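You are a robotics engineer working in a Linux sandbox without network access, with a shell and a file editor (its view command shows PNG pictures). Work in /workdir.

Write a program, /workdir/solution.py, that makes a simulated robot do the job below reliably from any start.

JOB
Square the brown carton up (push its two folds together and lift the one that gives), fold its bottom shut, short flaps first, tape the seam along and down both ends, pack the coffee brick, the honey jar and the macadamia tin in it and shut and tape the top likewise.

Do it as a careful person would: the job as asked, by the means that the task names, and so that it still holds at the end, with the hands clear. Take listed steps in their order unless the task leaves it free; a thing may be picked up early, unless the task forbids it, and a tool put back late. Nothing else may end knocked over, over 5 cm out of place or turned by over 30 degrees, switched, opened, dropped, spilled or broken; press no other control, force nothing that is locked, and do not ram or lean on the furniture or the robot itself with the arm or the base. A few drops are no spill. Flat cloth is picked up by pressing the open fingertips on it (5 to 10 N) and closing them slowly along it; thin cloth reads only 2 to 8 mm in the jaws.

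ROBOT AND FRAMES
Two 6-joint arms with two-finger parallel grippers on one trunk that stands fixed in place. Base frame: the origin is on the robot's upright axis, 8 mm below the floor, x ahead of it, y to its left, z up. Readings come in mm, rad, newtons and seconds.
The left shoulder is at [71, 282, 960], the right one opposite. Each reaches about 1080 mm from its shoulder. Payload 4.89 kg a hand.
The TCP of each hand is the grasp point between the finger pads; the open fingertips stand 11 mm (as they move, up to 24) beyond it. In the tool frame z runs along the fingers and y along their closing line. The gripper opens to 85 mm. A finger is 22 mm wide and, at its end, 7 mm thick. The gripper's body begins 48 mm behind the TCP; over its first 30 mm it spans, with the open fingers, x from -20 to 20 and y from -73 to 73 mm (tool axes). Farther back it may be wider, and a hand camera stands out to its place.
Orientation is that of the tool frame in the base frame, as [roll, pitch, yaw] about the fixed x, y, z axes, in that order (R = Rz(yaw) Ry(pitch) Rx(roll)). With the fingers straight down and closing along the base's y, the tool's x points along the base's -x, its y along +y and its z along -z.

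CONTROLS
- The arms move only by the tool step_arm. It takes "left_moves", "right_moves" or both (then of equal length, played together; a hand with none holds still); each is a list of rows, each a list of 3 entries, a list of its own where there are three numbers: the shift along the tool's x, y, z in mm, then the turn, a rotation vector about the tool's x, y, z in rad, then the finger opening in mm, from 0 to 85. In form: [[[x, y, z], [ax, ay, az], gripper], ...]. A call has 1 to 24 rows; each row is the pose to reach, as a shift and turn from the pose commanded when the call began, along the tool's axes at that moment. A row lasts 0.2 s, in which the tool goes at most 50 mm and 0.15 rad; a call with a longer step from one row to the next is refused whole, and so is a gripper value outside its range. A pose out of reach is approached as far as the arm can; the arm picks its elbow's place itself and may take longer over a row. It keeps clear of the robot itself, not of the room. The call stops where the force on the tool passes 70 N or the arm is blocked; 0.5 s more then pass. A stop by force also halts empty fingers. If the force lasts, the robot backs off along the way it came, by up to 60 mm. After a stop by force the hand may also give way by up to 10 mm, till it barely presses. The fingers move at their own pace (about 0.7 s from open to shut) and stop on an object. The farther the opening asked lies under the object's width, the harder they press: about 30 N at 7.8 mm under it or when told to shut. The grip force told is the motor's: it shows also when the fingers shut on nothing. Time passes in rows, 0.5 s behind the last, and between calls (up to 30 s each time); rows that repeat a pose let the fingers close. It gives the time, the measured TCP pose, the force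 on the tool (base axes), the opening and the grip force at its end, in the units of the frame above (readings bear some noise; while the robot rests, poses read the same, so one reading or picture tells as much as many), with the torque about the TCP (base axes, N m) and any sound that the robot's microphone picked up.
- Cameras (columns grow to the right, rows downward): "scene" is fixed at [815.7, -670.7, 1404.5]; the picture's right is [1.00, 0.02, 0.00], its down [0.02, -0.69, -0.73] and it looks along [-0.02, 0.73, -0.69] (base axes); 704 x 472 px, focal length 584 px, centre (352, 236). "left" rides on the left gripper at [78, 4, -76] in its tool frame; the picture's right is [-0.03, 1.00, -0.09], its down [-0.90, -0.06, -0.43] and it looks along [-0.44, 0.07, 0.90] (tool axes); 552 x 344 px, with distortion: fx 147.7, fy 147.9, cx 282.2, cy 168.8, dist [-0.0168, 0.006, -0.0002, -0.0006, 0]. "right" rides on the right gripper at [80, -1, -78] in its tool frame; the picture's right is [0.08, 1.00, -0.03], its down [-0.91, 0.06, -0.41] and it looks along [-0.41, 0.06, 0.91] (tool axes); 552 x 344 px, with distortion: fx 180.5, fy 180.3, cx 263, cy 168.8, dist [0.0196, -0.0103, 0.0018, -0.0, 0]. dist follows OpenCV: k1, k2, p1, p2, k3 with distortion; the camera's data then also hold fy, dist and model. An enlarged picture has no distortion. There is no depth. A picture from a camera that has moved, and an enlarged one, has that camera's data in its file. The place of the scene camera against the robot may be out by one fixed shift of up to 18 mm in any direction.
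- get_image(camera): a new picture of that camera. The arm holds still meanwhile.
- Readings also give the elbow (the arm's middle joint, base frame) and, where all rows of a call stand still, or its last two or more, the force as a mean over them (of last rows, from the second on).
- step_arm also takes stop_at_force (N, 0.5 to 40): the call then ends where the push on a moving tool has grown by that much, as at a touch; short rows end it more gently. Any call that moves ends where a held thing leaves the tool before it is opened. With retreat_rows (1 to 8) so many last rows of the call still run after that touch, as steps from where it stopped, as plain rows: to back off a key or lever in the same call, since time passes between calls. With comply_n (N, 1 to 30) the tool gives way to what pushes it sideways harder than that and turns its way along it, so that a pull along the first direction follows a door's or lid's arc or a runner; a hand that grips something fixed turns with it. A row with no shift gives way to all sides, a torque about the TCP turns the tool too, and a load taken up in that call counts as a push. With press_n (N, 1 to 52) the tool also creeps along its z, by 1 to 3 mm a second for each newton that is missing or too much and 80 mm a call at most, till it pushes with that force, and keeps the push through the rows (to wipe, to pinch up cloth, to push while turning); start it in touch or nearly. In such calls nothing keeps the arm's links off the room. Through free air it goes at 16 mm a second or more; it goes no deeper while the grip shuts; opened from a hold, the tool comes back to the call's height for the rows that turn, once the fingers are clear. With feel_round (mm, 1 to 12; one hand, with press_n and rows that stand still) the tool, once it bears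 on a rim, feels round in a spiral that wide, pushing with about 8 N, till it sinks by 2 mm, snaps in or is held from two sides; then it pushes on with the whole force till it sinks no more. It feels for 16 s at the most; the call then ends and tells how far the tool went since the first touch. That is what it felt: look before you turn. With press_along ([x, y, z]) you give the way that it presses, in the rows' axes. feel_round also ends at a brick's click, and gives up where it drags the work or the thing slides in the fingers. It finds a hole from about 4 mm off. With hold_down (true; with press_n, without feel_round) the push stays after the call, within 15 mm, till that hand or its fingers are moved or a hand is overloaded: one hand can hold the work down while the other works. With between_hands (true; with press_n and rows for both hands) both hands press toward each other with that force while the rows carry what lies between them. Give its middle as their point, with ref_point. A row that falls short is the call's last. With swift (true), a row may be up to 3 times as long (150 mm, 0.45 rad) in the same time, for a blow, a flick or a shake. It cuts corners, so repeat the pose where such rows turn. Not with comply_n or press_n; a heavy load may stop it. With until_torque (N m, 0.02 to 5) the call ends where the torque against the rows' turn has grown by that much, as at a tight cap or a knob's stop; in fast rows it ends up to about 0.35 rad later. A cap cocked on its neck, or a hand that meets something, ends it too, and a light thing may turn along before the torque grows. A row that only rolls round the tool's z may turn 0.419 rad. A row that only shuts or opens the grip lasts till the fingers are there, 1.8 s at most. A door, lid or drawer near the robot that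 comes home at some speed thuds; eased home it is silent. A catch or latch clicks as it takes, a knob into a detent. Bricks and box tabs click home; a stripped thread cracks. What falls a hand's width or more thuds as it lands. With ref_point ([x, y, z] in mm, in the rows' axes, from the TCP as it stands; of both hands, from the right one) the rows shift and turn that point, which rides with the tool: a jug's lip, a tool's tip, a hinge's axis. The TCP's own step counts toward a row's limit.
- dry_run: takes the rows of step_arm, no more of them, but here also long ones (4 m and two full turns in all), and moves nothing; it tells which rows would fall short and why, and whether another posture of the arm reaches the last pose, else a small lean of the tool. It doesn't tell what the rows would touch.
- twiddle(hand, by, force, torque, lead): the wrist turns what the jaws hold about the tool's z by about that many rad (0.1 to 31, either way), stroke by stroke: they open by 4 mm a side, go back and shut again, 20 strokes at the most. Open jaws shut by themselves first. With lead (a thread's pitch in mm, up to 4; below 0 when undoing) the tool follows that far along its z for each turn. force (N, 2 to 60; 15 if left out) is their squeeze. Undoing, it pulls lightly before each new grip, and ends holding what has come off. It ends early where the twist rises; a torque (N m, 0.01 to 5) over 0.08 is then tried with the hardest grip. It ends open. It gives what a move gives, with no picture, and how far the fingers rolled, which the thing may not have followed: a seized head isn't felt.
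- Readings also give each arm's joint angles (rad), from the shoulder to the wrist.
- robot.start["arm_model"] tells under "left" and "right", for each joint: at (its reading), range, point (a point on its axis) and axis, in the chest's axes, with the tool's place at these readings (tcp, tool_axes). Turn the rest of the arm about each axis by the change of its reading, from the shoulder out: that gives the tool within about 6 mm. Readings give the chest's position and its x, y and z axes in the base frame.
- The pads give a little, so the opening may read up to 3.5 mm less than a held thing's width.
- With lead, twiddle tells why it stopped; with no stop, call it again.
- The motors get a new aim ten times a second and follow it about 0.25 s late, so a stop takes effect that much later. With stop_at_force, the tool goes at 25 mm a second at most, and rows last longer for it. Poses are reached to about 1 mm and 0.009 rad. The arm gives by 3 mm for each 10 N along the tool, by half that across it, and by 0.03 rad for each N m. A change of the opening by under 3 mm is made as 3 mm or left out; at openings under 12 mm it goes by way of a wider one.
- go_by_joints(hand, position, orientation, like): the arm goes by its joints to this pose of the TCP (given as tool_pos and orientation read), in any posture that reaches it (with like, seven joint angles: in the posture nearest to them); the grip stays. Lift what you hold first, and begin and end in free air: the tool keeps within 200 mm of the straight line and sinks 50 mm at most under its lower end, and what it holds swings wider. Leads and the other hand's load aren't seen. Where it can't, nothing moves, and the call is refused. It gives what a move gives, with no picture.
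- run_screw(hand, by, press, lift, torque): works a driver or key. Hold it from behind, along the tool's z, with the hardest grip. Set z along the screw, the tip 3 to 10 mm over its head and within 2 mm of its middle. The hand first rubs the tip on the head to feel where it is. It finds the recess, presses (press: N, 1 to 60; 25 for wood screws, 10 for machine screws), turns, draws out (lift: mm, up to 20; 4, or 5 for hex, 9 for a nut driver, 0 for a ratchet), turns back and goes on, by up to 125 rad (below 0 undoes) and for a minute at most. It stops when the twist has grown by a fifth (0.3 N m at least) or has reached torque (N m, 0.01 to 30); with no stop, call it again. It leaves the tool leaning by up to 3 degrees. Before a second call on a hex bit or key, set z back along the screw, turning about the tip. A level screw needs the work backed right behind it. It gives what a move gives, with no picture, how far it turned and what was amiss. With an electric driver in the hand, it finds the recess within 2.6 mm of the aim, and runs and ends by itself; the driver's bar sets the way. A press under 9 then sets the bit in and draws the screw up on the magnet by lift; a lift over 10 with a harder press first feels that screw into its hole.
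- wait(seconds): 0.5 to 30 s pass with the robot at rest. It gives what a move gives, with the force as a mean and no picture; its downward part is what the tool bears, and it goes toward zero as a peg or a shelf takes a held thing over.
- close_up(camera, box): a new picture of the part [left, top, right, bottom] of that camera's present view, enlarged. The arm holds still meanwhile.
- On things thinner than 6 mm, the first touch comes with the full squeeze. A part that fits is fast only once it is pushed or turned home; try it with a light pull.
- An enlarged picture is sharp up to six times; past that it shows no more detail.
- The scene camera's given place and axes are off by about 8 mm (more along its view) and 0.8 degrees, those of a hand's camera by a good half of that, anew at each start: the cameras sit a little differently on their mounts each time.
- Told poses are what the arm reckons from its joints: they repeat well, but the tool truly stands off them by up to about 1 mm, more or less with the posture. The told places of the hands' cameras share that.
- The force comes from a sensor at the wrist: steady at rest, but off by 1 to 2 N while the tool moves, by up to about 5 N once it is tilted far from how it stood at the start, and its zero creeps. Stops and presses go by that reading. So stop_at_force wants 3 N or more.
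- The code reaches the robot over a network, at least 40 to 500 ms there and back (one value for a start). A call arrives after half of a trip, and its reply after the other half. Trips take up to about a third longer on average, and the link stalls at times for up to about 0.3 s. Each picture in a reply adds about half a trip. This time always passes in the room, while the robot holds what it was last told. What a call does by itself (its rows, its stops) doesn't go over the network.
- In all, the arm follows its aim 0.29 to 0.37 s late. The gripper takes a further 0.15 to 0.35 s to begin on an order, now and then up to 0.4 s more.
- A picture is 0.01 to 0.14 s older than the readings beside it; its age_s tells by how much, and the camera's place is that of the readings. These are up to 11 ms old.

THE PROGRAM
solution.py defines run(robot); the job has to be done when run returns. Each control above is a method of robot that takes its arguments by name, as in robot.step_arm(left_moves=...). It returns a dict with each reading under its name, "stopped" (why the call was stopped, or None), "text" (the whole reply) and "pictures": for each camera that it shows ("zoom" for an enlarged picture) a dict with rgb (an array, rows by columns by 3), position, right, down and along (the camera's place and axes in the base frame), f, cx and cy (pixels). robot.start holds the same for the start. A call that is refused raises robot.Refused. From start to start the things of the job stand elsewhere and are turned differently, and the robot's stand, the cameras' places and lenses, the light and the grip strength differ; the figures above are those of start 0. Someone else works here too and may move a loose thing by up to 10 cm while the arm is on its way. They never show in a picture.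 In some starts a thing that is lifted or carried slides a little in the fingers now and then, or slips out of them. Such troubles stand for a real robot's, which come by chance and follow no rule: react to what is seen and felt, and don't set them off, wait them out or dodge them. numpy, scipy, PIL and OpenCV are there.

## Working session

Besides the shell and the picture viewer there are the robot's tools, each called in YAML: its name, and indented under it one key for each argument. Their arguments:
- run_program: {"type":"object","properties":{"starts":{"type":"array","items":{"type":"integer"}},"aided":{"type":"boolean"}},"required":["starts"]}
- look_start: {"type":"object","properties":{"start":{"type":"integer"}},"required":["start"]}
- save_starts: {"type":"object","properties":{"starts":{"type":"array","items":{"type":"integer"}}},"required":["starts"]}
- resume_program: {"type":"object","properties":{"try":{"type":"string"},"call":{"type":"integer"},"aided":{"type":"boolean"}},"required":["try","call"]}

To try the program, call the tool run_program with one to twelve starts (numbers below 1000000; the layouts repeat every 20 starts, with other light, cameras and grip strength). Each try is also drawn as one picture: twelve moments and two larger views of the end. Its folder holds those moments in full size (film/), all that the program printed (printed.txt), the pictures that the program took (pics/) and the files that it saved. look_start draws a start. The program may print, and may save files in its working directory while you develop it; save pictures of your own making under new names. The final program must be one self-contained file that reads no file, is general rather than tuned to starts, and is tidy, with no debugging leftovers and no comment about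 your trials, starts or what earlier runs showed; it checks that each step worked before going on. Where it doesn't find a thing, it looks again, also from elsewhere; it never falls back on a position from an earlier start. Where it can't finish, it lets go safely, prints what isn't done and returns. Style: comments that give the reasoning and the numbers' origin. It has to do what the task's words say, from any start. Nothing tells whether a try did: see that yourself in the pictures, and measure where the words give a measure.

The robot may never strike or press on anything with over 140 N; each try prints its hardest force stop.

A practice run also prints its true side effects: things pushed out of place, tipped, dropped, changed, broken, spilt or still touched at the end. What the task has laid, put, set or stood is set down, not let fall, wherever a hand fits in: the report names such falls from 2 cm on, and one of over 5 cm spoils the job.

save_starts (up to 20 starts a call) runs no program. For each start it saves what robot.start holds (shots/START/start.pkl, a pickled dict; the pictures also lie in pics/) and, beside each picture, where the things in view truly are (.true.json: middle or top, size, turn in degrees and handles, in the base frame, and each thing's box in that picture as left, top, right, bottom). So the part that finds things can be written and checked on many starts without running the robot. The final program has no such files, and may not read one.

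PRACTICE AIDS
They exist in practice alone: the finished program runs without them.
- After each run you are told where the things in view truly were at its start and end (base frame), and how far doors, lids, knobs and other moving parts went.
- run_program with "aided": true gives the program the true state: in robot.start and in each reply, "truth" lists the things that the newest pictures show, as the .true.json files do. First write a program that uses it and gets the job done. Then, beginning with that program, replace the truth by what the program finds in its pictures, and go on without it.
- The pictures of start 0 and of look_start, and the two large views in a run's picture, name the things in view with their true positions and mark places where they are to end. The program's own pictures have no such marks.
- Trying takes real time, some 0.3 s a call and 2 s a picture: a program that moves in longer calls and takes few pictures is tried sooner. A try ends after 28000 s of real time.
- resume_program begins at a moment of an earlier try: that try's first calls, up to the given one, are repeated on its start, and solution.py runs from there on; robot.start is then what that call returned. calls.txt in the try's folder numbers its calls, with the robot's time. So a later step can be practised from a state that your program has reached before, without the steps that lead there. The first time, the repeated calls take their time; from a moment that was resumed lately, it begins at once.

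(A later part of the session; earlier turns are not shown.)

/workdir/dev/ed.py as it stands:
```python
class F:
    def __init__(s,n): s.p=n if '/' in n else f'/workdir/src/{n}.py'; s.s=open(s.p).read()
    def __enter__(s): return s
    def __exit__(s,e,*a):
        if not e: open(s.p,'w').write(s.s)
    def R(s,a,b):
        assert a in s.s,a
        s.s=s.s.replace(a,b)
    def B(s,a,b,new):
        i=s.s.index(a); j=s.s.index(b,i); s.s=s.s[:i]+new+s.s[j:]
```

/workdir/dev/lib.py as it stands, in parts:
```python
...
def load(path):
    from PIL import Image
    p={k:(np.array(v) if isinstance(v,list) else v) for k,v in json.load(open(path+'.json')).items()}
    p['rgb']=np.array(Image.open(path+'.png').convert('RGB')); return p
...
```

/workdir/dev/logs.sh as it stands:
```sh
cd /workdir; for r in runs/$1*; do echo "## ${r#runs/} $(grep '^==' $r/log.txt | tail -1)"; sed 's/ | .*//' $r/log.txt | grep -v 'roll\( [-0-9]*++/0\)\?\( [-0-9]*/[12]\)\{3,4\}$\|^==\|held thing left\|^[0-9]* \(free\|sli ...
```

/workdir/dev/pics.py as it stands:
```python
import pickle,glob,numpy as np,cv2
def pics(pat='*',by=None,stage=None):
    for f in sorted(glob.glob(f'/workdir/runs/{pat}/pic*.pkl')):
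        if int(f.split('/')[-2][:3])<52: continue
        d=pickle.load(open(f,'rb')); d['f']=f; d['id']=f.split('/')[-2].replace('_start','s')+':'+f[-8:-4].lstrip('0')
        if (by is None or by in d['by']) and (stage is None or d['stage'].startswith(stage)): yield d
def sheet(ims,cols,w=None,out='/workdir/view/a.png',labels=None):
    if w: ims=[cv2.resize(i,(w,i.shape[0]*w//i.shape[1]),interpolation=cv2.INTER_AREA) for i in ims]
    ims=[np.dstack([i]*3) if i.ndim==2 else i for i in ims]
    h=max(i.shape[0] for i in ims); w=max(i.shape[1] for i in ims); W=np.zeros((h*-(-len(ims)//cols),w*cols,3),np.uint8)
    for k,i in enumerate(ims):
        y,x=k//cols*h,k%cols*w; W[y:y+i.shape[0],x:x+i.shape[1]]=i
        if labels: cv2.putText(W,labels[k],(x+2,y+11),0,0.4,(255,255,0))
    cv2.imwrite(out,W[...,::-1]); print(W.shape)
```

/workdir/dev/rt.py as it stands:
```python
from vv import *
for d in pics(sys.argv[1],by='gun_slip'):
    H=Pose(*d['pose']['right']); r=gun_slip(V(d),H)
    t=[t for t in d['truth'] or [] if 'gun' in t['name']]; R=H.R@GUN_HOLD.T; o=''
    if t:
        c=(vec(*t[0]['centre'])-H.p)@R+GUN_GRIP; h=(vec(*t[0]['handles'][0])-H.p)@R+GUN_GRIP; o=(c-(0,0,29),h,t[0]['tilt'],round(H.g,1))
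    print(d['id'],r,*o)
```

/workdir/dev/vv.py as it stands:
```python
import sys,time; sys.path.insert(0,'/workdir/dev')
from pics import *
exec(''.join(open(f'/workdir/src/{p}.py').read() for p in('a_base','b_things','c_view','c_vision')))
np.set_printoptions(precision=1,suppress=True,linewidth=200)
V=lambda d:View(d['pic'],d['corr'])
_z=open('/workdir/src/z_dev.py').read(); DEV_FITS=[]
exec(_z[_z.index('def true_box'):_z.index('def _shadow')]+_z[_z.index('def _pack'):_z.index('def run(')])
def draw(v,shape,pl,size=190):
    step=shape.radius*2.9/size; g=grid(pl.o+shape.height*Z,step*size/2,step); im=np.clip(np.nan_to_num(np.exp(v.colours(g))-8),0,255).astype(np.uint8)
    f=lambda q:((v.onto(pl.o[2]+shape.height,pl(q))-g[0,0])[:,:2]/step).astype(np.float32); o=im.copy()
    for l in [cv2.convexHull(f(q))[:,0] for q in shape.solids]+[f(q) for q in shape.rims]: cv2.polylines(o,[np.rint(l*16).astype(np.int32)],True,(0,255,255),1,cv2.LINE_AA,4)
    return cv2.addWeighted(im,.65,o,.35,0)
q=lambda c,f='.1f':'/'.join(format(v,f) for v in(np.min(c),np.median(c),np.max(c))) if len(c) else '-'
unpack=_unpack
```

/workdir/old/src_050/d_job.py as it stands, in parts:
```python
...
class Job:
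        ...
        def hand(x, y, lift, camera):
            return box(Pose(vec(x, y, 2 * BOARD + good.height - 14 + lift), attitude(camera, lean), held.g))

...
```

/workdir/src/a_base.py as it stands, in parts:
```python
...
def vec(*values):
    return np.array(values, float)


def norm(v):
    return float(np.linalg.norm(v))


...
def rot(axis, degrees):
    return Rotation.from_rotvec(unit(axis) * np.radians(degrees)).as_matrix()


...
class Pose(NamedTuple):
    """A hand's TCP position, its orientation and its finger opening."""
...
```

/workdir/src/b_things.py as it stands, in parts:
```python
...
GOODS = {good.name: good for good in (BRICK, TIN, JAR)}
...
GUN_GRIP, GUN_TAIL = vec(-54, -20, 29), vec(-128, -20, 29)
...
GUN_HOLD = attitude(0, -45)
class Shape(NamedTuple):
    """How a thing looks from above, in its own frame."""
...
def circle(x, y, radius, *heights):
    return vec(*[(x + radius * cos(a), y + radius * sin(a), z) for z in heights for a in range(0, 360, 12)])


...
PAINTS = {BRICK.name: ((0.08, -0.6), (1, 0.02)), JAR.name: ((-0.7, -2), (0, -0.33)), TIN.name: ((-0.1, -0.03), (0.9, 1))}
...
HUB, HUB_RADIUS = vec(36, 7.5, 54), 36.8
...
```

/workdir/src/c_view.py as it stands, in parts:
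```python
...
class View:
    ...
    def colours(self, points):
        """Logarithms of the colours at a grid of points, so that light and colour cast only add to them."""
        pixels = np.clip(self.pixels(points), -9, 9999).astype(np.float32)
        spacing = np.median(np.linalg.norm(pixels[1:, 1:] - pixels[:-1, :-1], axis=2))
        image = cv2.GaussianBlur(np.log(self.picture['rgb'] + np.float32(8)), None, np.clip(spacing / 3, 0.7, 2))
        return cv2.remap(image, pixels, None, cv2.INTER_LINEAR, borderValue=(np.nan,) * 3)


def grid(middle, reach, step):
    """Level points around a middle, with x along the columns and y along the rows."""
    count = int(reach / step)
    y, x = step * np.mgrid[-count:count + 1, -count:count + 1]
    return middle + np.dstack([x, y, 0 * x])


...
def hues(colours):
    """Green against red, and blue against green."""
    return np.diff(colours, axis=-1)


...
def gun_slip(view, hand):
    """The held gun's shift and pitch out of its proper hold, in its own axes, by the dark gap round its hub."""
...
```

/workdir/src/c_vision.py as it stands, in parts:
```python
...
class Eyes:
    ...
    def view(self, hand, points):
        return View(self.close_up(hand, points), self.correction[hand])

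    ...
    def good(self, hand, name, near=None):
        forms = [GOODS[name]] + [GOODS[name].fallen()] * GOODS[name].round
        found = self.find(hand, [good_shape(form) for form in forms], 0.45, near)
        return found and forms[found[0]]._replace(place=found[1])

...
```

run_program:
  starts: [14,15,16,17,18,19]
  aided: true

```text
start 14: the program ran to its end; ended at 1211 s after 605 calls; force stops 0; side effects: none; picture: runs/065_start14/film.png
truly, at the start (base frame, mm): brown carton middle [819.0, -189.0, 746.0], turned -87.0 degrees; coffee brick middle [965.0, 106.0, 770.0], turned -7.0 degrees; brown carton inside top [774.0, -192.0, 823.0], turned -87.0 degrees; honey jar middle [836.0, 44.0, 778.0], turned -82.0 degrees; macadamia tin middle [788.0, 129.0, 774.0], turned 11.0 degrees; brown carton back bottom flap middle [738.0, -344.0, 756.0], turned to 0.0 degrees (shut 90.0, open 0.0); brown carton back wall middle [827.0, -339.0, 756.0], turned to 178.0 degrees (shut 90.0, open 0.0); brown carton front bottom flap middle [730.0, -194.0, 746.0], turned to 0.0 degrees (shut 90.0, open 0.0); brown carton left bottom flap middle [732.0, -164.0, 753.0], turned to 0.0 degrees (shut 90.0, open 0.0); brown carton back top flap middle [916.0, -334.0, 756.0], turned to 0.0 degrees (shut 90.0, open 0.0); brown carton left wall middle [817.0, -159.0, 753.0], turned to 2.0 degrees (shut 90.0, open 0.0); brown carton front top flap middle [908.0, -184.0, 746.0], turned to 0.0 degrees (shut 90.0, open 0.0); brown carton left top flap middle [902.0, -155.0, 753.0], turned to 0.0 degrees (shut 90.0, open 0.0)
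truly, at the end (base frame, mm): brown carton middle [878.0, 17.0, 797.0], turned -57.0 degrees; coffee brick middle [821.0, -24.0, 777.0], turned 0.0 degrees; honey jar middle [840.0, -86.0, 785.0], turned -154.0 degrees; macadamia tin middle [790.0, 38.0, 781.0], turned 120.0 degrees; brown carton back top flap middle [781.0, -47.0, 848.0], turned to 90.3 degrees (shut 90.0, open 0.0); brown carton front top flap middle [846.0, -4.0, 848.0], turned to 90.3 degrees (shut 90.0, open 0.0); brown carton left top flap middle [776.0, 32.0, 844.0], turned to 90.0 degrees (shut 90.0, open 0.0); brown carton right top flap middle [851.0, -83.0, 844.0], turned to 90.0 degrees (shut 90.0, open 0.0); brown carton back wall middle [749.0, -68.0, 797.0], turned to 90.0 degrees (shut 90.0, open 0.0); brown carton left wall middle [755.0, 64.0, 797.0], turned to 90.0 degrees (shut 90.0, open 0.0); brown carton right wall middle [872.0, -115.0, 797.0], turned to 90.0 degrees (shut 90.0, open 0.0); brown carton back bottom flap middle [781.0, -47.0, 746.0], turned to 90.0 degrees (shut 90.0, open 0.0); brown carton left bottom flap middle [776.0, 32.0, 750.0], turned to 89.7 degrees (shut 90.0, open 0.0); brown carton front bottom flap middle [846.0, -4.0, 746.0], turned to 90.0 degrees (shut 90.0, open 0.0)
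truly, parts that move: brown carton back bottom flap turns from 90 (shut) to 0 (open) degrees: 0 at the start, -0.3 to 90.3 on the way, 90 at the end; brown carton back wall turns from 90 (shut) to 0 (open) degrees: 178 at the start, 45 to 178 on the way, 90 at the end; brown carton front bottom flap turns from 90 (shut) to 0 (open) degrees: 0 at the start, 0 to 90.3 on the way, 90 at the end; brown carton left bottom flap turns from 90 (shut) to 0 (open) degrees: 0 at the start, 0 to 91 on the way, 89.7 at the end; brown carton back top flap turns from 90 (shut) to 0 (open) degrees: 0 at the start, 0 to 90.3 on the way, 90.3 at the end; brown carton left wall turns from 90 (shut) to 0 (open) degrees: 2 at the start, 2 to 135 on the way, 90 at the end; brown carton front top flap turns from 90 (shut) to 0 (open) degrees: 0 at the start, -0.8 to 90.3 on the way, 90.3 at the end; brown carton left top flap turns from 90 (shut) to 0 (open) degrees: 0 at the start, 0 to 90.8 on the way, 90 at the end

start 15: the program ran to its end; ended at 1252 s after 668 calls; force stops 0; side effects: none; picture: runs/065_start15/film.png
truly, at the start (base frame, mm): brown carton middle [835.0, -37.0, 732.0], turned -69.0 degrees; coffee brick middle [948.0, 333.0, 755.0], turned -58.0 degrees; brown carton inside top [793.0, -53.0, 809.0], turned -69.0 degrees; honey jar middle [823.0, 227.0, 763.0], turned -124.0 degrees; macadamia tin middle [690.0, 325.0, 759.0], turned 37.0 degrees; brown carton back bottom flap middle [806.0, -209.0, 741.0], turned to 0.0 degrees (shut 90.0, open 0.0); brown carton front bottom flap middle [752.0, -69.0, 732.0], turned to 0.0 degrees (shut 90.0, open 0.0); brown carton left bottom flap middle [745.0, -40.0, 738.0], turned to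 0.0 degrees (shut 90.0, open 0.0); brown carton back wall middle [889.0, -177.0, 741.0], turned to 178.0 degrees (shut 90.0, open 0.0); brown carton left wall middle [824.0, -9.0, 738.0], turned to 2.0 degrees (shut 90.0, open 0.0); brown carton back top flap middle [972.0, -145.0, 741.0], turned to 0.0 degrees (shut 90.0, open 0.0); brown carton left top flap middle [903.0, 21.0, 738.0], turned to 0.0 degrees (shut 90.0, open 0.0); brown carton front top flap middle [918.0, -5.0, 732.0], turned to 0.0 degrees (shut 90.0, open 0.0)
truly, at the end (base frame, mm): brown carton middle [878.0, 17.0, 783.0], turned -56.0 degrees; coffee brick middle [821.0, -21.0, 762.0], turned 2.0 degrees; brown carton inside top [814.0, -25.0, 738.0], turned -56.0 degrees; honey jar middle [839.0, -83.0, 770.0], turned 156.0 degrees; macadamia tin middle [792.0, 39.0, 765.0], turned -177.0 degrees; brown carton back top flap middle [780.0, -45.0, 833.0], turned to 90.3 degrees (shut 90.0, open 0.0); brown carton front top flap middle [846.0, -4.0, 833.0], turned to 90.3 degrees (shut 90.0, open 0.0); brown carton left top flap middle [775.0, 33.0, 829.0], turned to 90.0 degrees (shut 90.0, open 0.0); brown carton right top flap middle [851.0, -81.0, 829.0], turned to 90.0 degrees (shut 90.0, open 0.0); brown carton back wall middle [748.0, -66.0, 783.0], turned to 89.1 degrees (shut 90.0, open 0.0); brown carton left wall middle [754.0, 65.0, 783.0], turned to 90.9 degrees (shut 90.0, open 0.0); brown carton right wall middle [872.0, -113.0, 783.0], turned to 90.9 degrees (shut 90.0, open 0.0); brown carton back bottom flap middle [780.0, -45.0, 732.0], turned to 90.0 degrees (shut 90.0, open 0.0); brown carton left bottom flap middle [775.0, 33.0, 736.0], turned to 89.7 degrees (shut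 90.0, open 0.0); brown carton front bottom flap middle [846.0, -4.0, 732.0], turned to 90.0 degrees (shut 90.0, open 0.0)
truly, parts that move: brown carton back bottom flap turns from 90 (shut) to 0 (open) degrees: 0 at the start, 0 to 90.3 on the way, 90 at the end; brown carton front bottom flap turns from 90 (shut) to 0 (open) degrees: 0 at the start, 0 to 90.3 on the way, 90 at the end; brown carton left bottom flap turns from 90 (shut) to 0 (open) degrees: 0 at the start, 0 to 91.3 on the way, 89.7 at the end; brown carton back wall turns from 90 (shut) to 0 (open) degrees: 178 at the start, 45 to 178 on the way, 89.1 at the end; brown carton left wall turns from 90 (shut) to 0 (open) degrees: 2 at the start, 2 to 135 on the way, 90.9 at the end; brown carton back top flap turns from 90 (shut) to 0 (open) degrees: 0 at the start, 0 to 90.3 on the way, 90.3 at the end; brown carton left top flap turns from 90 (shut) to 0 (open) degrees: 0 at the start, 0 to 90.1 on the way, 90 at the end; brown carton front top flap turns from 90 (shut) to 0 (open) degrees: 0 at the start, -0.6 to 90.3 on the way, 90.3 at the end

start 16: the program ran to its end; ended at 940 s after 542 calls; force stops 0; side effects: none; picture: runs/065_start16/film.png
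truly, at the start (base frame, mm): brown carton middle [775.0, -93.0, 743.0], turned -97.0 degrees; coffee brick middle [1018.0, 64.0, 766.0], turned -81.0 degrees; brown carton inside top [731.0, -88.0, 820.0], turned -97.0 degrees; honey jar middle [888.0, 73.0, 774.0], turned -94.0 degrees; macadamia tin middle [715.0, 173.0, 770.0], turned -65.0 degrees; brown carton back bottom flap middle [669.0, -231.0, 752.0], turned to 0.0 degrees (shut 90.0, open 0.0); brown carton right bottom flap middle [670.0, -262.0, 746.0], turned to -0.0 degrees (shut 90.0, open 0.0); brown carton back wall middle [757.0, -242.0, 752.0], turned to 178.0 degrees (shut 90.0, open 0.0); brown carton front bottom flap middle [687.0, -83.0, 743.0], turned to 0.0 degrees (shut 90.0, open 0.0); brown carton left bottom flap middle [694.0, -53.0, 750.0], turned to 0.0 degrees (shut 90.0, open 0.0); brown carton back top flap middle [846.0, -252.0, 752.0], turned to 0.0 degrees (shut 90.0, open 0.0); brown carton left wall middle [779.0, -63.0, 750.0], turned to 2.0 degrees (shut 90.0, open 0.0); brown carton front top flap middle [863.0, -104.0, 743.0], turned to 0.0 degrees (shut 90.0, open 0.0); brown carton left top flap middle [863.0, -73.0, 750.0], turned to 0.0 degrees (shut 90.0, open 0.0); red tape gun middle [768.0, -560.0, 770.0], turned -40.0 degrees
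truly, at the end (base frame, mm): brown carton middle [868.0, -59.0, 794.0], turned -91.0 degrees; coffee brick middle [798.0, -58.0, 774.0], turned -33.0 degrees; honey jar middle [889.0, 216.0, 774.0], turned -79.0 degrees; macadamia tin middle [806.0, 8.0, 778.0], turned 9.0 degrees; brown carton back top flap middle [714.0, -50.0, 883.0], turned to 0.2 degrees (shut 90.0, open 0.0); brown carton left top flap middle [793.0, 51.0, 879.0], turned to 1.5 degrees (shut 90.0, open 0.0); brown carton right top flap middle [789.0, -161.0, 879.0], turned to 1.4 degrees (shut 90.0, open 0.0); brown carton front top flap middle [867.0, -59.0, 883.0], turned to 1.3 degrees (shut 90.0, open 0.0); brown carton back wall middle [714.0, -50.0, 794.0], turned to 87.8 degrees (shut 90.0, open 0.0); brown carton left wall middle [793.0, 52.0, 794.0], turned to 92.2 degrees (shut 90.0, open 0.0); brown carton right wall middle [788.0, -162.0, 794.0], turned to 92.2 degrees (shut 90.0, open 0.0); brown carton back bottom flap middle [752.0, -51.0, 743.0], turned to 90.2 degrees (shut 90.0, open 0.0); brown carton left bottom flap middle [791.0, 14.0, 747.0], turned to 89.8 degrees (shut 90.0, open 0.0); brown carton right bottom flap middle [791.0, -123.0, 747.0], turned to 89.8 degrees (shut 90.0, open 0.0); brown carton front bottom flap middle [829.0, -59.0, 743.0], turned to 90.2 degrees (shut 90.0, open 0.0); red tape gun middle [769.0, -559.0, 770.0], turned -40.0 degrees
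truly, parts that move: brown carton back bottom flap turns from 90 (shut) to 0 (open) degrees: 0 at the start, 0 to 90.3 on the way, 90.2 at the end; brown carton right bottom flap turns from 90 (shut) to 0 (open) degrees: -0 at the start, -0 to 91 on the way, 89.8 at the end; brown carton back wall turns from 90 (shut) to 0 (open) degrees: 178 at the start, 45 to 178 on the way, 87.8 at the end; brown carton front bottom flap turns from 90 (shut) to 0 (open) degrees: 0 at the start, 0 to 90.3 on the way, 90.2 at the end; brown carton left bottom flap turns from 90 (shut) to 0 (open) degrees: 0 at the start, 0 to 91.4 on the way, 89.8 at the end; brown carton back top flap turns from 90 (shut) to 0 (open) degrees: 0 at the start, 0 to 0.7 on the way, 0.2 at the end; brown carton left wall turns from 90 (shut) to 0 (open) degrees: 2 at the start, 2 to 135 on the way, 92.2 at the end; brown carton front top flap turns from 90 (shut) to 0 (open) degrees: 0 at the start, -0.1 to 1.7 on the way, 1.3 at the end

start 17: the program ran to its end; ended at 1036 s after 570 calls; force stops 0; side effects: none; picture: runs/065_start17/film.png
truly, at the start (base frame, mm): coffee brick middle [956.0, -23.0, 760.0], turned -11.0 degrees; brown carton inside top [822.0, -143.0, 813.0], turned -105.0 degrees; honey jar middle [705.0, 13.0, 768.0], turned 91.0 degrees; macadamia tin middle [772.0, 186.0, 764.0], turned 93.0 degrees; brown carton back bottom flap middle [740.0, -276.0, 746.0], turned to 0.0 degrees (shut 90.0, open 0.0); brown carton right bottom flap middle [736.0, -306.0, 739.0], turned to -0.0 degrees (shut 90.0, open 0.0); brown carton back wall middle [826.0, -300.0, 746.0], turned to 178.0 degrees (shut 90.0, open 0.0); brown carton right wall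 middle [818.0, -329.0, 739.0], turned to 2.0 degrees (shut 90.0, open 0.0); brown carton front bottom flap middle [780.0, -132.0, 737.0], turned to 0.0 degrees (shut 90.0, open 0.0); brown carton left bottom flap middle [791.0, -104.0, 743.0], turned to 0.0 degrees (shut 90.0, open 0.0); brown carton right top flap middle [900.0, -351.0, 739.0], turned to -0.0 degrees (shut 90.0, open 0.0); brown carton back top flap middle [911.0, -323.0, 746.0], turned to 0.0 degrees (shut 90.0, open 0.0); brown carton left wall middle [873.0, -126.0, 743.0], turned to 2.0 degrees (shut 90.0, open 0.0)
truly, at the end (base frame, mm): brown carton middle [877.0, 18.0, 787.0], turned -57.0 degrees; coffee brick middle [821.0, -21.0, 767.0], turned 3.0 degrees; brown carton inside top [813.0, -24.0, 743.0], turned -57.0 degrees; honey jar middle [840.0, -82.0, 775.0], turned 20.0 degrees; macadamia tin middle [789.0, 38.0, 771.0], turned -159.0 degrees; brown carton back top flap middle [781.0, -46.0, 838.0], turned to 90.3 degrees (shut 90.0, open 0.0); brown carton front top flap middle [845.0, -3.0, 838.0], turned to 90.3 degrees (shut 90.0, open 0.0); brown carton right top flap middle [850.0, -82.0, 834.0], turned to 90.0 degrees (shut 90.0, open 0.0); brown carton left top flap middle [776.0, 33.0, 834.0], turned to 90.0 degrees (shut 90.0, open 0.0); brown carton back wall middle [749.0, -67.0, 787.0], turned to 90.7 degrees (shut 90.0, open 0.0); brown carton right wall middle [871.0, -114.0, 787.0], turned to 89.3 degrees (shut 90.0, open 0.0); brown carton left wall middle [754.0, 65.0, 787.0], turned to 89.3 degrees (shut 90.0, open 0.0); brown carton back bottom flap middle [781.0, -46.0, 737.0], turned to 90.0 degrees (shut 90.0, open 0.0); brown carton left bottom flap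 middle [776.0, 33.0, 740.0], turned to 89.7 degrees (shut 90.0, open 0.0); brown carton front bottom flap middle [845.0, -3.0, 737.0], turned to 90.0 degrees (shut 90.0, open 0.0)
truly, parts that move: brown carton back bottom flap turns from 90 (shut) to 0 (open) degrees: 0 at the start, 0 to 90.3 on the way, 90 at the end; brown carton right bottom flap turns from 90 (shut) to 0 (open) degrees: -0 at the start, -0 to 90.7 on the way, 89.7 at the end; brown carton back wall turns from 90 (shut) to 0 (open) degrees: 178 at the start, 45 to 178 on the way, 90.7 at the end; brown carton right wall turns from 90 (shut) to 0 (open) degrees: 2 at the start, 2 to 135 on the way, 89.3 at the end; brown carton front bottom flap turns from 90 (shut) to 0 (open) degrees: 0 at the start, 0 to 90.3 on the way, 90 at the end; brown carton left bottom flap turns from 90 (shut) to 0 (open) degrees: 0 at the start, 0 to 90 on the way, 89.7 at the end; brown carton right top flap turns from 90 (shut) to 0 (open) degrees: -0 at the start, -0 to 91 on the way, 90 at the end; brown carton back top flap turns from 90 (shut) to 0 (open) degrees: 0 at the start, 0 to 90.3 on the way, 90.3 at the end

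start 18: the program ran to its end; ended at 1127 s after 549 calls; force stops 0; side effects: none; picture: runs/065_start18/film.png
truly, at the start (base frame, mm): brown carton middle [748.0, -56.0, 744.0], turned -65.0 degrees; coffee brick middle [809.0, 165.0, 767.0], turned -49.0 degrees; brown carton inside top [708.0, -74.0, 820.0], turned -65.0 degrees; honey jar middle [671.0, 242.0, 775.0], turned -78.0 degrees; macadamia tin middle [937.0, 145.0, 771.0], turned -46.0 degrees; brown carton back bottom flap middle [731.0, -229.0, 753.0], turned to 0.0 degrees (shut 90.0, open 0.0); brown carton front bottom flap middle [667.0, -93.0, 744.0], turned to 0.0 degrees (shut 90.0, open 0.0); brown carton left bottom flap middle [658.0, -64.0, 750.0], turned to 0.0 degrees (shut 90.0, open 0.0); brown carton back wall middle [811.0, -191.0, 753.0], turned to 178.0 degrees (shut 90.0, open 0.0); brown carton left wall middle [735.0, -28.0, 750.0], turned to 2.0 degrees (shut 90.0, open 0.0); brown carton back top flap middle [892.0, -154.0, 753.0], turned to 0.0 degrees (shut 90.0, open 0.0); brown carton front top flap middle [828.0, -18.0, 744.0], turned to 0.0 degrees (shut 90.0, open 0.0); brown carton left top flap middle [812.0, 8.0, 750.0], turned to 0.0 degrees (shut 90.0, open 0.0)
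truly, at the end (base frame, mm): brown carton middle [877.0, 18.0, 794.0], turned -57.0 degrees; coffee brick middle [825.0, -23.0, 774.0], turned 1.0 degrees; honey jar middle [840.0, -86.0, 782.0], turned -158.0 degrees; macadamia tin middle [789.0, 36.0, 778.0], turned 62.0 degrees; brown carton back top flap middle [781.0, -47.0, 845.0], turned to 90.3 degrees (shut 90.0, open 0.0); brown carton front top flap middle [845.0, -3.0, 845.0], turned to 90.3 degrees (shut 90.0, open 0.0); brown carton left top flap middle [776.0, 32.0, 841.0], turned to 90.0 degrees (shut 90.0, open 0.0); brown carton right top flap middle [851.0, -82.0, 841.0], turned to 90.0 degrees (shut 90.0, open 0.0); brown carton back wall middle [749.0, -68.0, 794.0], turned to 90.5 degrees (shut 90.0, open 0.0); brown carton left wall middle [754.0, 64.0, 794.0], turned to 89.5 degrees (shut 90.0, open 0.0); brown carton right wall middle [872.0, -114.0, 794.0], turned to 89.5 degrees (shut 90.0, open 0.0); brown carton back bottom flap middle [781.0, -47.0, 744.0], turned to 90.0 degrees (shut 90.0, open 0.0); brown carton left bottom flap middle [776.0, 32.0, 747.0], turned to 89.7 degrees (shut 90.0, open 0.0); brown carton front bottom flap middle [845.0, -3.0, 744.0], turned to 90.0 degrees (shut 90.0, open 0.0); carton leaflet middle [1146.0, -43.0, 875.0], turned -83.0 degrees
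truly, parts that move: brown carton back bottom flap turns from 90 (shut) to 0 (open) degrees: 0 at the start, 0 to 90.3 on the way, 90 at the end; brown carton front bottom flap turns from 90 (shut) to 0 (open) degrees: 0 at the start, 0 to 90.3 on the way, 90 at the end; brown carton left bottom flap turns from 90 (shut) to 0 (open) degrees: 0 at the start, 0 to 90.9 on the way, 89.7 at the end; brown carton back wall turns from 90 (shut) to 0 (open) degrees: 178 at the start, 45 to 178 on the way, 90.5 at the end; brown carton left wall turns from 90 (shut) to 0 (open) degrees: 2 at the start, 2 to 135 on the way, 89.5 at the end; brown carton back top flap turns from 90 (shut) to 0 (open) degrees: 0 at the start, -0.3 to 90.3 on the way, 90.3 at the end; brown carton front top flap turns from 90 (shut) to 0 (open) degrees: 0 at the start, -0.2 to 90.3 on the way, 90.3 at the end; brown carton left top flap turns from 90 (shut) to 0 (open) degrees: 0 at the start, 0 to 91.2 on the way, 90 at the end

start 19: the program ran to its end; ended at 1063 s after 563 calls; force stops 0; side effects: none; picture: runs/065_start19/film.png
truly, at the start (base frame, mm): brown carton middle [738.0, -194.0, 732.0], turned -92.0 degrees; coffee brick middle [838.0, 93.0, 756.0], turned -88.0 degrees; brown carton inside top [693.0, -192.0, 809.0], turned -92.0 degrees; honey jar middle [811.0, -26.0, 764.0], turned -7.0 degrees; macadamia tin middle [746.0, 201.0, 760.0], turned -76.0 degrees; brown carton back bottom flap middle [645.0, -341.0, 742.0], turned to 0.0 degrees (shut 90.0, open 0.0); brown carton front bottom flap middle [649.0, -191.0, 732.0], turned to 0.0 degrees (shut 90.0, open 0.0); brown carton right bottom flap middle [648.0, -371.0, 735.0],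 turned to -0.0 degrees (shut 90.0, open 0.0); brown carton left bottom flap middle [654.0, -161.0, 739.0], turned to 0.0 degrees (shut 90.0, open 0.0); brown carton back wall middle [734.0, -343.0, 742.0], turned to 178.0 degrees (shut 90.0, open 0.0); brown carton right wall middle [733.0, -374.0, 735.0], turned to 2.0 degrees (shut 90.0, open 0.0); brown carton left wall middle [738.0, -164.0, 739.0], turned to 2.0 degrees (shut 90.0, open 0.0); brown carton back top flap middle [822.0, -346.0, 742.0], turned to 0.0 degrees (shut 90.0, open 0.0); brown carton right top flap middle [818.0, -376.0, 735.0], turned to -0.0 degrees (shut 90.0, open 0.0); brown carton front top flap middle [826.0, -196.0, 732.0], turned to 0.0 degrees (shut 90.0, open 0.0); brown carton left top flap middle [823.0, -166.0, 739.0], turned to 0.0 degrees (shut 90.0, open 0.0)
truly, at the end (base frame, mm): brown carton middle [877.0, 18.0, 783.0], turned -56.0 degrees; coffee brick middle [822.0, -21.0, 763.0], turned 1.0 degrees; brown carton inside top [813.0, -24.0, 738.0], turned -56.0 degrees; honey jar middle [838.0, -84.0, 771.0], turned -79.0 degrees; macadamia tin middle [792.0, 39.0, 767.0], turned 17.0 degrees; brown carton back top flap middle [779.0, -42.0, 834.0], turned to 90.3 degrees (shut 90.0, open 0.0); brown carton front top flap middle [845.0, -3.0, 834.0], turned to 90.3 degrees (shut 90.0, open 0.0); brown carton right top flap middle [851.0, -79.0, 830.0], turned to 90.0 degrees (shut 90.0, open 0.0); brown carton left top flap middle [773.0, 34.0, 830.0], turned to 90.0 degrees (shut 90.0, open 0.0); brown carton back wall middle [747.0, -63.0, 783.0], turned to 88.4 degrees (shut 90.0, open 0.0); brown carton right wall middle [871.0, -112.0, 783.0], turned to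 91.6 degrees (shut 90.0, open 0.0); brown carton left wall middle [753.0, 66.0, 783.0], turned to 91.6 degrees (shut 90.0, open 0.0); brown carton back bottom flap middle [779.0, -42.0, 732.0], turned to 90.0 degrees (shut 90.0, open 0.0); brown carton left bottom flap middle [773.0, 34.0, 736.0], turned to 89.7 degrees (shut 90.0, open 0.0); brown carton front bottom flap middle [845.0, -3.0, 732.0], turned to 90.0 degrees (shut 90.0, open 0.0)
truly, parts that move: brown carton back bottom flap turns from 90 (shut) to 0 (open) degrees: 0 at the start, -0.4 to 90.3 on the way, 90 at the end; brown carton front bottom flap turns from 90 (shut) to 0 (open) degrees: 0 at the start, 0 to 90.3 on the way, 90 at the end; brown carton right bottom flap turns from 90 (shut) to 0 (open) degrees: -0 at the start, -0 to 90.7 on the way, 89.7 at the end; brown carton left bottom flap turns from 90 (shut) to 0 (open) degrees: 0 at the start, 0 to 91.1 on the way, 89.7 at the end; brown carton back wall turns from 90 (shut) to 0 (open) degrees: 178 at the start, 45 to 178 on the way, 88.4 at the end; brown carton right wall turns from 90 (shut) to 0 (open) degrees: 2 at the start, 2 to 135 on the way, 91.6 at the end; brown carton left wall turns from 90 (shut) to 0 (open) degrees: 2 at the start, 2 to 135 on the way, 91.6 at the end; brown carton back top flap turns from 90 (shut) to 0 (open) degrees: 0 at the start, 0 to 90.3 on the way, 90.3 at the end
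```

```bash
cd /workdir && sed -i "s#grep -v '^==#grep -v 'roll\\\\( [-0-9]*++/0\\\\)\\\\?\\\\( [-0-9]*/[12]\\\\)\\\\{3,4\\\\}\$\\\\|^==#" dev/logs.sh && sh dev/logs.sh 065
```

```text
## 065_start14 == end at call 605 t=1209.8
32 table 0.2 0.2 1.2 ;put_aside: the left hand is empty; trying again;76 trouble put_aside:1076 take:1034 grasp:312 set_grip:306 move:258 check_holds:288;115 dragged (822,-265,-87) (822,-85,-90);232 slip None;tape: the tape gun has shifted in the fingers; trying again;232 trouble tape:1507 lay_tape:1466 take_gun:1403 find_roller:1410;335 taped [12.6 13.4 22.5];413 packed -0.7 [ 2.8 5. 31.8];441 packed 0.3 [-66. 14.8 35.8];470 packed -0.8 [ 65.4 -12.6 39.8];605 taped [11.6 12.3 22.9];

## 065_start15 == end at call 668 t=1250.7
32 table 0.3 0.3 -1.1 ;put_aside: the left hand is empty; trying again;46 trouble put_aside:1076 take:1034 grasp:312 set_grip:306 move:258 check_holds:288;84 dragged (862,-107,-68) (822,-79,-90);283 taped [27.3 28. 33.4];pack_good: the left hand is empty; trying again;354 trouble pack_good:1239 fly:1047 move:263 check_holds:288; see[375] brick None true (936,335,-58) 0.08 0.08 0.07;pack_good: the left hand is empty; trying again;385 trouble pack_good:1231 take:1036 move:263 check_holds:288; see[406] brick None true (934,338,-59) 0.08 0.08 0.08;427 packed -0.4 [ 2. 5.6 31.7];pack_good: the left hand is empty; trying again;444 trouble pack_good:1231 take:1036 move:263 check_holds:288; see[465] tin None true (734,317,80) 89 0.1 0.1 0.1; see[468] tin ODD (735,316,-9) true (734,317,80) 89 0.41 0.77; see[470] tin ODD (735,316,-9) true (734,317,80) 89 0.4 0.77; see[473] tin ODD (735,317,-9) true (734,317,80) 89 0.41 0.8; see[486] tin ODD (851,328,180) true (850,329,89) 89 0.44 0.88; see[501] tin ODD (810,9,-121) true (810,9,148)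 89 0.55 0.79;501 packed -0.3 [-63.2 14.2 34.7];530 packed -0.1 [ 64.4 -13. 39.7];668 taped [26. 26.5 28.6];

## 065_start16 == pack at call 329 t=610.4
32 table 0.2 -1.1 -0.2 ;82 dragged (766,-167,-97) (822,-85,-90);277 taped [25.6 26.4 45.3];354 dragged (1016,64,-81) (968,100,-81);388 packed 0.0 [ 2.8 5.9 32.8]; see[406] box177 (792,-56,-92) true (791,-50,-90) 0.56; see[418] tin None true (806,8,9) 0.37 0.36 0.1;pack_good: the macadamia tin is not in the carton; trying again;418 trouble pack_good:1246; see[439] tin None true (806,8,9) 0.35 0.35 0.1; see[444] tin None true (806,8,9) 0.15 0.15 0.07; see[449] tin None true (806,8,9) 0.24 0.25 0.15; see[454] tin None true (806,8,9) 0.16 0.08 0.1;pack_good: the macadamia tin cannot be grasped where it is; trying again;459 trouble pack_good:1230 put_aside:1074 drag_good:1009; see[480] tin None true (806,8,9) 0.36 0.36 0.1; see[485] tin None true (806,8,9) 0.15 0.06 0.15; see[490] tin None true (806,8,9) 0.23 0.25 0.15; see[495] tin None true (806,8,9) 0.28 0.29 0.17;pack_good: the macadamia tin cannot be grasped where it is; trying again;500 trouble pack_good:1230 put_aside:1074 drag_good:1009; see[521] tin None true (806,8,9) 0.35 0.36 0.1; see[526] tin None true (806,8,9) 0.15 0.06 0.15; see[531] tin None true (806,8,9) 0.25 0.22 0.15; see[536] tin None true (806,8,9) 0.34 0.2 0.32;FAIL Trouble('the macadamia tin cannot be grasped where it is') ['pack:1207', 'persist:876', 'pack_good:1230', 'put_aside:1074', 'drag_good:1009'];542 fail;

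## 065_start17 == end at call 570 t=1034.7
32 table 0.4 -3.1 -1.4 ;98 dragged (845,-227,-105) (822,-85,-90);297 taped [22.3 22.9 29.8];377 packed 4.0 [ 2. 6.7 31.6];405 packed 0.1 [-64.2 13.3 35.6];434 packed -0.6 [ 63.4 -13. 39.6];531 slip [ 4.7 -1. -0.1 -1.9];570 taped [24.4 25.4 29.5];

## 065_start18 == end at call 549 t=1125.0
32 table 0.2 1.0 0.5 ;82 dragged (780,-125,-65) (822,-85,-90);280 taped [30.1 32. 34.8];358 packed -0.6 [ 4.4 7.8 31.8];386 packed 0.0 [-64.7 12.3 35.8];415 packed -1.6 [ 64.9 -13.9 39.8];549 taped [27. 27.6 33.5];

## 065_start19 == end at call 563 t=1061.5
32 table 0.2 -0.8 -1.7 ;98 dragged (737,-269,-91) (822,-85,-90);296 taped [30.3 31.9 38.1]; see[320] box157 (788,-59,-92) true (789,-51,-92) 0.29 0.12; see[326] box157 (788,-60,-93) true (789,-51,-92) 0.3 0.14; see[345] box177 (793,-56,-92) true (790,-51,-91) 0.31 0.14; see[353] box177 (793,-56,-92) true (790,-51,-91) 0.32; see[364] box177 (792,-57,-92) true (790,-51,-91) 0.37;374 packed -0.4 [ 2.7 5.8 31.8]; see[381] box177 (793,-56,-93) true (790,-51,-91) 0.33; see[392] box177 (792,-57,-93) true (790,-51,-91) 0.39;402 packed 0.8 [-62.8 12.7 35.8]; see[409] box177 (793,-56,-92) true (790,-51,-91) 0.33; see[420] box177 (792,-57,-92) true (790,-51,-91) 0.39;431 packed -0.4 [ 65.5 -14.8 39.8]; see[438] box177 (793,-56,-92) true (790,-51,-91) 0.34; see[453] box177 (811,-26,-56) true (805,-23,-55) 0.31;563 taped [31.7 32.9 37.5];
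```

```bash
cd /workdir && cat > /tmp/a.py <<'E'
import sys; sys.path.insert(0,'/workdir/dev')
from vv import *
L=lambda r,n:pickle.load(open(f'/workdir/runs/065_start{r}/pic{n:04d}.pkl','rb'))
sel=[(16,415),(16,416),(14,232),(19,316),(19,318),(19,320)]
sheet([L(*s)['pic']['rgb'] for s in sel],3,400,labels=[str(s) for s in sel])
for r in sorted(glob.glob('/workdir/runs/06[45]*')):
    print(r[-7:],[(s['what'],max(s['sc'][-1])) for s in pickle.load(open(r+'/seen.pkl','rb')) if s['by']=='lies_inside' and s['found']])
E
python3 /tmp/a.py; cd dev; python3 rt.py 065_start14 | head -4
```

```text
(502, 1200, 3)
_start3 [('brick', 0.79), ('tin', 0.78), ('jar', 0.77)]
start14 [('brick', 0.78), ('tin', 0.79), ('jar', 0.74)]
start15 [('brick', 0.8), ('tin', 0.79), ('jar', 0.76)]
start16 [('brick', 0.81)]
start17 [('brick', 0.8), ('tin', 0.75), ('jar', 0.81)]
start18 [('brick', 0.74), ('tin', 0.77), ('jar', 0.76)]
start19 [('brick', 0.81), ('tin', 0.77), ('jar', 0.76)]
065s14:232 None [ 0.4 -2.5 -3.2] [-92.9 -19.8  28.5] 2 22.0
065s14:256 [-0.4 -0.2 -1.8 -1.3] [-0.5 -2.1  0.7] [-94.7 -19.2  28.3] 0 22.0
065s14:260 [-0.1 -0.5 -2.1 -1.4] [-1.4 -3.   0.7] [-94.5 -20.8  28.1] 88 22.0
065s14:273 [ 0.4 -0.1 -3.  -2. ] [-0.8 -2.6  1.6] [-94.6 -20.8  28.6] 88 22.0
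```

View /workdir/view/a.png

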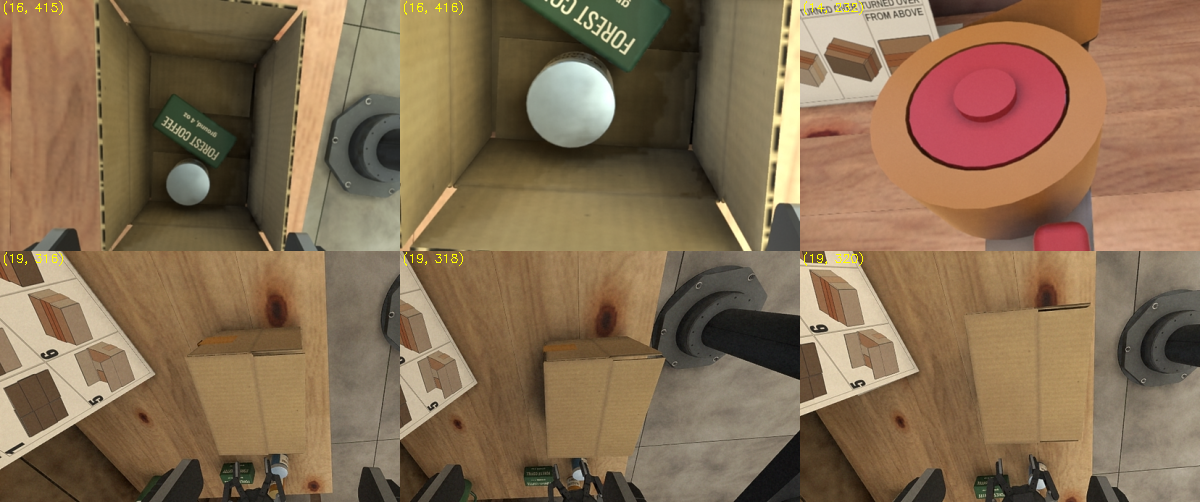

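```bash
cd /workdir && cat > /tmp/a.py <<'E'
import sys; sys.path.insert(0,'/workdir/dev')
from vv import *
H={}
for d in pics('0[56]*',by='good'):
    if d['corr'] is None: continue
    for t in d['truth'] or []:
        if t['name'] in GOODS and not t.get('tilt'):
            g=GOODS[t['name']]; c=vec(*t['centre'])+g.height/2*Z
            v=V(d)
            if norm((v.p-c)[:2])>0.7*(v.p-c)[2] or unpack(d['args'])[0]!=t['name']: continue
            h=hues(v.colours(grid(c,12,3))).reshape(-1,2)
            if np.isfinite(h).all(): H.setdefault((t['name'][-4:],'lies_inside' in d['by']),{}).setdefault(d['id'].split(':')[0][3:],[]).append(np.median(h,axis=0))
for k,v in sorted(H.items()):
    m=np.array([np.median(x,axis=0) for x in v.values()]); print(k,len(m),q(m[:,0],'.2f'),q(m[:,1],'.2f'))
d=pickle.load(open('/workdir/runs/065_start14/pic0232.pkl','rb')); hand=Pose(*d['pose']['right']); view=V(d)
R = hand.R @ GUN_HOLD.T
points = grid(HUB - GUN_GRIP, 75, 0.5) @ R.T + hand.p
red = view.colours(points)[..., 0]
gaps = np.minimum(cv2.morphologyEx(np.nan_to_num(red), cv2.MORPH_BLACKHAT, np.ones((11, 11))), 0.15)
ring = cv2.circle(np.zeros((201, 201), np.float32), (100, 100), round(2 * HUB_RADIUS), 1, 7)
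middle = vec(*cv2.minMaxLoc(cv2.matchTemplate(gaps, ring, cv2.TM_CCORR))[3]) + 100
im=np.dstack([(gaps*1700).astype(np.uint8)]*3); cv2.circle(im,middle.astype(int),74,(255,0,0)); sheet([im],1)
E
python3 /tmp/a.py
```

```text
Traceback (most recent call last):
  File "/tmp/a.py", line 5, in <module>
    if d['corr'] is None: continue
       ~^^^^^^^^
KeyError: 'corr'
```

View /workdir/view/a.png

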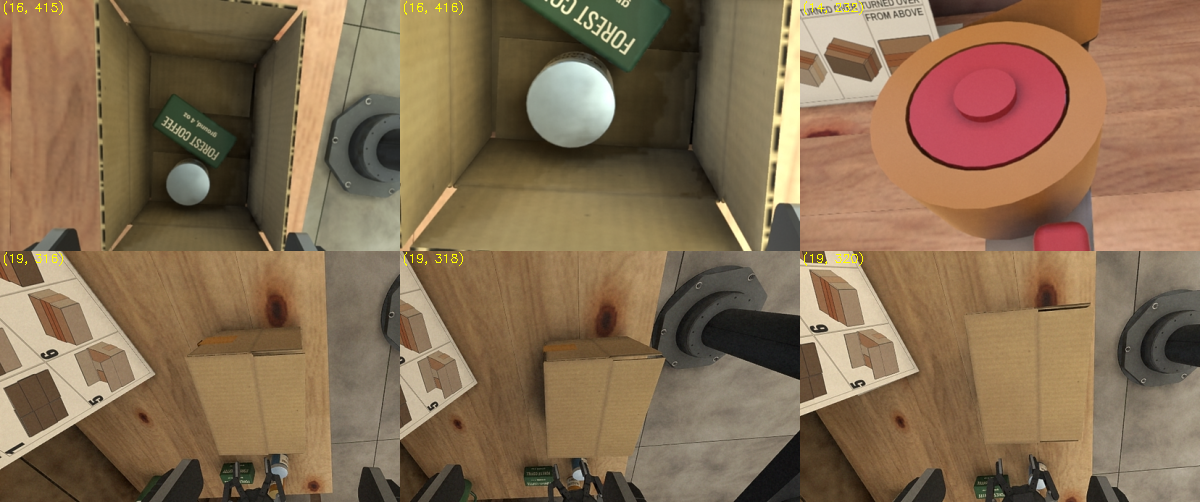

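```bash
cd /workdir && sed -i "s/\[:3\])<52/[:3])<56/" dev/pics.py && python3 /tmp/a.py
```

```text
(' jar', False) 18 -0.27/-0.21/-0.08 -0.89/-0.64/-0.40
(' jar', True) 16 -0.33/-0.24/-0.15 -1.00/-0.70/-0.52
(' tin', False) 17 -0.01/0.10/0.15 0.03/0.16/0.25
(' tin', True) 17 -0.02/0.05/0.08 -0.05/0.05/0.13
('rick', False) 19 0.16/0.25/0.33 -0.29/-0.20/-0.08
('rick', True) 18 0.07/0.16/0.23 -0.33/-0.20/-0.11
(301, 301, 3)
```

View /workdir/view/a.png

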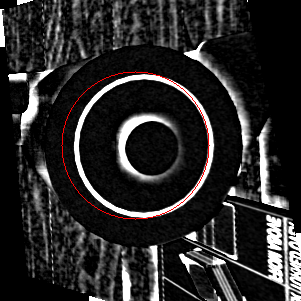

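```bash
cd /workdir && cat > /tmp/e.py <<'E'
from ed import F
with F('c_view') as f:
    f.B("    ring = cv2.circle(np","    darkness =",'''    rings = []
    for radius in range(62, 88, 3):  # in pixels; the hub looks smaller where the gun sits lower
        ring = cv2.circle(np.zeros((201, 201), np.float32), (100, 100), radius, 1 / radius, 5)
        _, score, _, corner = cv2.minMaxLoc(cv2.matchTemplate(gaps, ring, cv2.TM_CCORR))
        rings.append((score, corner[0] + 100, corner[1] + 100, radius))
    _, x, y, radius = max(rings)
    spokes = np.rint([circle(x, y, radius + out, 0) for out in range(-10, 11)]).astype(int)
''')
with F('b_things') as f:
    f.R('''    if good.round:
        return Shape(good.height, 0, [circle(0, 0, y, 0, good.height)], [circle(0, 0, y, good.height)], PAINTS[good.name])
''','''    if good.round:  # nothing else has a lid's outline, so its colour may be further off
        paint = PAINTS[good.name] + vec([-0.1], [0.1])
        return Shape(good.height, 0, [circle(0, 0, y, 0, good.height)], [circle(0, 0, y, good.height)], paint)
''')
    f.R("((0.08, -0.6), (1, 0.02))","((0.03, -0.6), (1, 0.02))")
with F('c_vision') as f:
    f.R("contrast > 0.06","contrast > 0.035")
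E
PYTHONPATH=dev python3 /tmp/e.py; cat > /tmp/a.py <<'E'
import sys; sys.path.insert(0,'/workdir/dev')
from vv import *
E=[]
for d in pics('06[25]*',by='gun_slip'):
    H=Pose(*d['pose']['right']); r=gun_slip(V(d),H)
    t=[t for t in d['truth'] or [] if 'gun' in t['name']]; R=H.R@GUN_HOLD.T
    if r is None: print(d['id'],'None'); continue
    if t: E.append(r[:3]+rot(Y,r[3])@((0,0,29)-GUN_GRIP)-(vec(*t[0]['centre'])-H.p)@R)
E=np.array(E); print(len(E),E.mean(0),E.std(0),np.abs(E).max(0))
E
python3 /tmp/a.py; cat dev/vt.py | cut -c1-240
```

```text
106 [ 0.7  2.2 -0.5] [1.  0.6 1.2] [3.6 4.  3.5]
"offline: first (wide) and last (close) picture of each look"
from vv import *
G={}
for d in pics(sys.argv[1]):
    k=[k for k in sys.argv[2:] if k in d['by'][-5:]]
    if k and 'find' in d['by']: G.setdefault((d['id'].split(':')[0],d['look'],k[0]),[]).append(d)
rows={}; seen=set(); ims=[]; lab=[]
for (run,_,kind),D in G.items():
    a=unpack(D[0]['args']); t=true_place(kind,a,D[-1]['L'],D[0]['table'])
    if not t or 'lies_inside' in D[0]['by']: continue
    key=(run[3:],kind,tuple(t.o.round(-1)),tuple(D[0]['pic']['position'].round(-1)))
    if key in seen: continue
    seen.add(key); name=a[0][-3:] if kind=='good' else kind
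    shapes={'flat':lambda:[FLAT_SHAPE],'gun':lambda:[gun_shape(t) for t in GUN_RESTS],'good':lambda:[good_shape(f) for f in [GOODS[a[0]]]+[GOODS[a[0]].fallen()]*GOODS[a[0]].round]}[kind]()
    P=Pose(*D[0]['pose'][D[0]['cam']]); sg=P.R@vec(-.2,0,1); c=P.p+P.R@vec(80,0,-80); t0=time.time()
    near,reach=(a[-1],125) if a and isinstance(a[-1],Place) else (Place(c+sg*(t.o[2]-c[2])/sg[2],-90),.75*(c[2]-t.o[2]))
    pk=sorted([p for s in shapes for p in match([V(D[0])],s,near,reach,80 if kind=='flat' else 180,2.5+s.radius/100)],key=lambda p:-p[0])
    ok=[norm(p.o-t.o)<(35 if kind=='good' else 20) for _,p in pk]; i=ok.index(True) if any(ok) else -1
    F=[settle([V(D[-1])],s,pk[max(i,0)][1],30,90 if kind=='good' else 20) for s in shapes]; sc,p=max(F,key=lambda f:f[0]) if kind=='gun' else F[0]; e=t.local(p.o)
    false=max([settle([V(D[0])],s,q_,6,10)[0] for _,q_ in pk if norm(q_.o-t.o)>(60 if kind=='good' else 25) for s in shapes]+[0])
    rows.setdefault(name,[]).append((i,sc,F[-1][0]/sc,false,e[0],e[1],wrap(p.yaw-t.yaw,180) if shapes[0].period else 0,time.time()-t0))
    if i or norm(e)>4 or max(f[0] for f in F)>F[0][0]: print(D[0]['id'],name,i,np.round([f[0]*100 for f in F]),e[:2],round(wrap(p.yaw-t.yaw))); ims.append(draw(V(D[-1]),shapes[-1],F[-1][1])); lab.append(D[0]['id'])
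for k,r in rows.items(): print(k,len(r),*[n+' '+q(c,'.2f') for n,c in zip('rank score alt false ex ey eyaw t'.split(),np.array(r).T)])
if ims: sheet(ims[:16],8,labels=lab)
```

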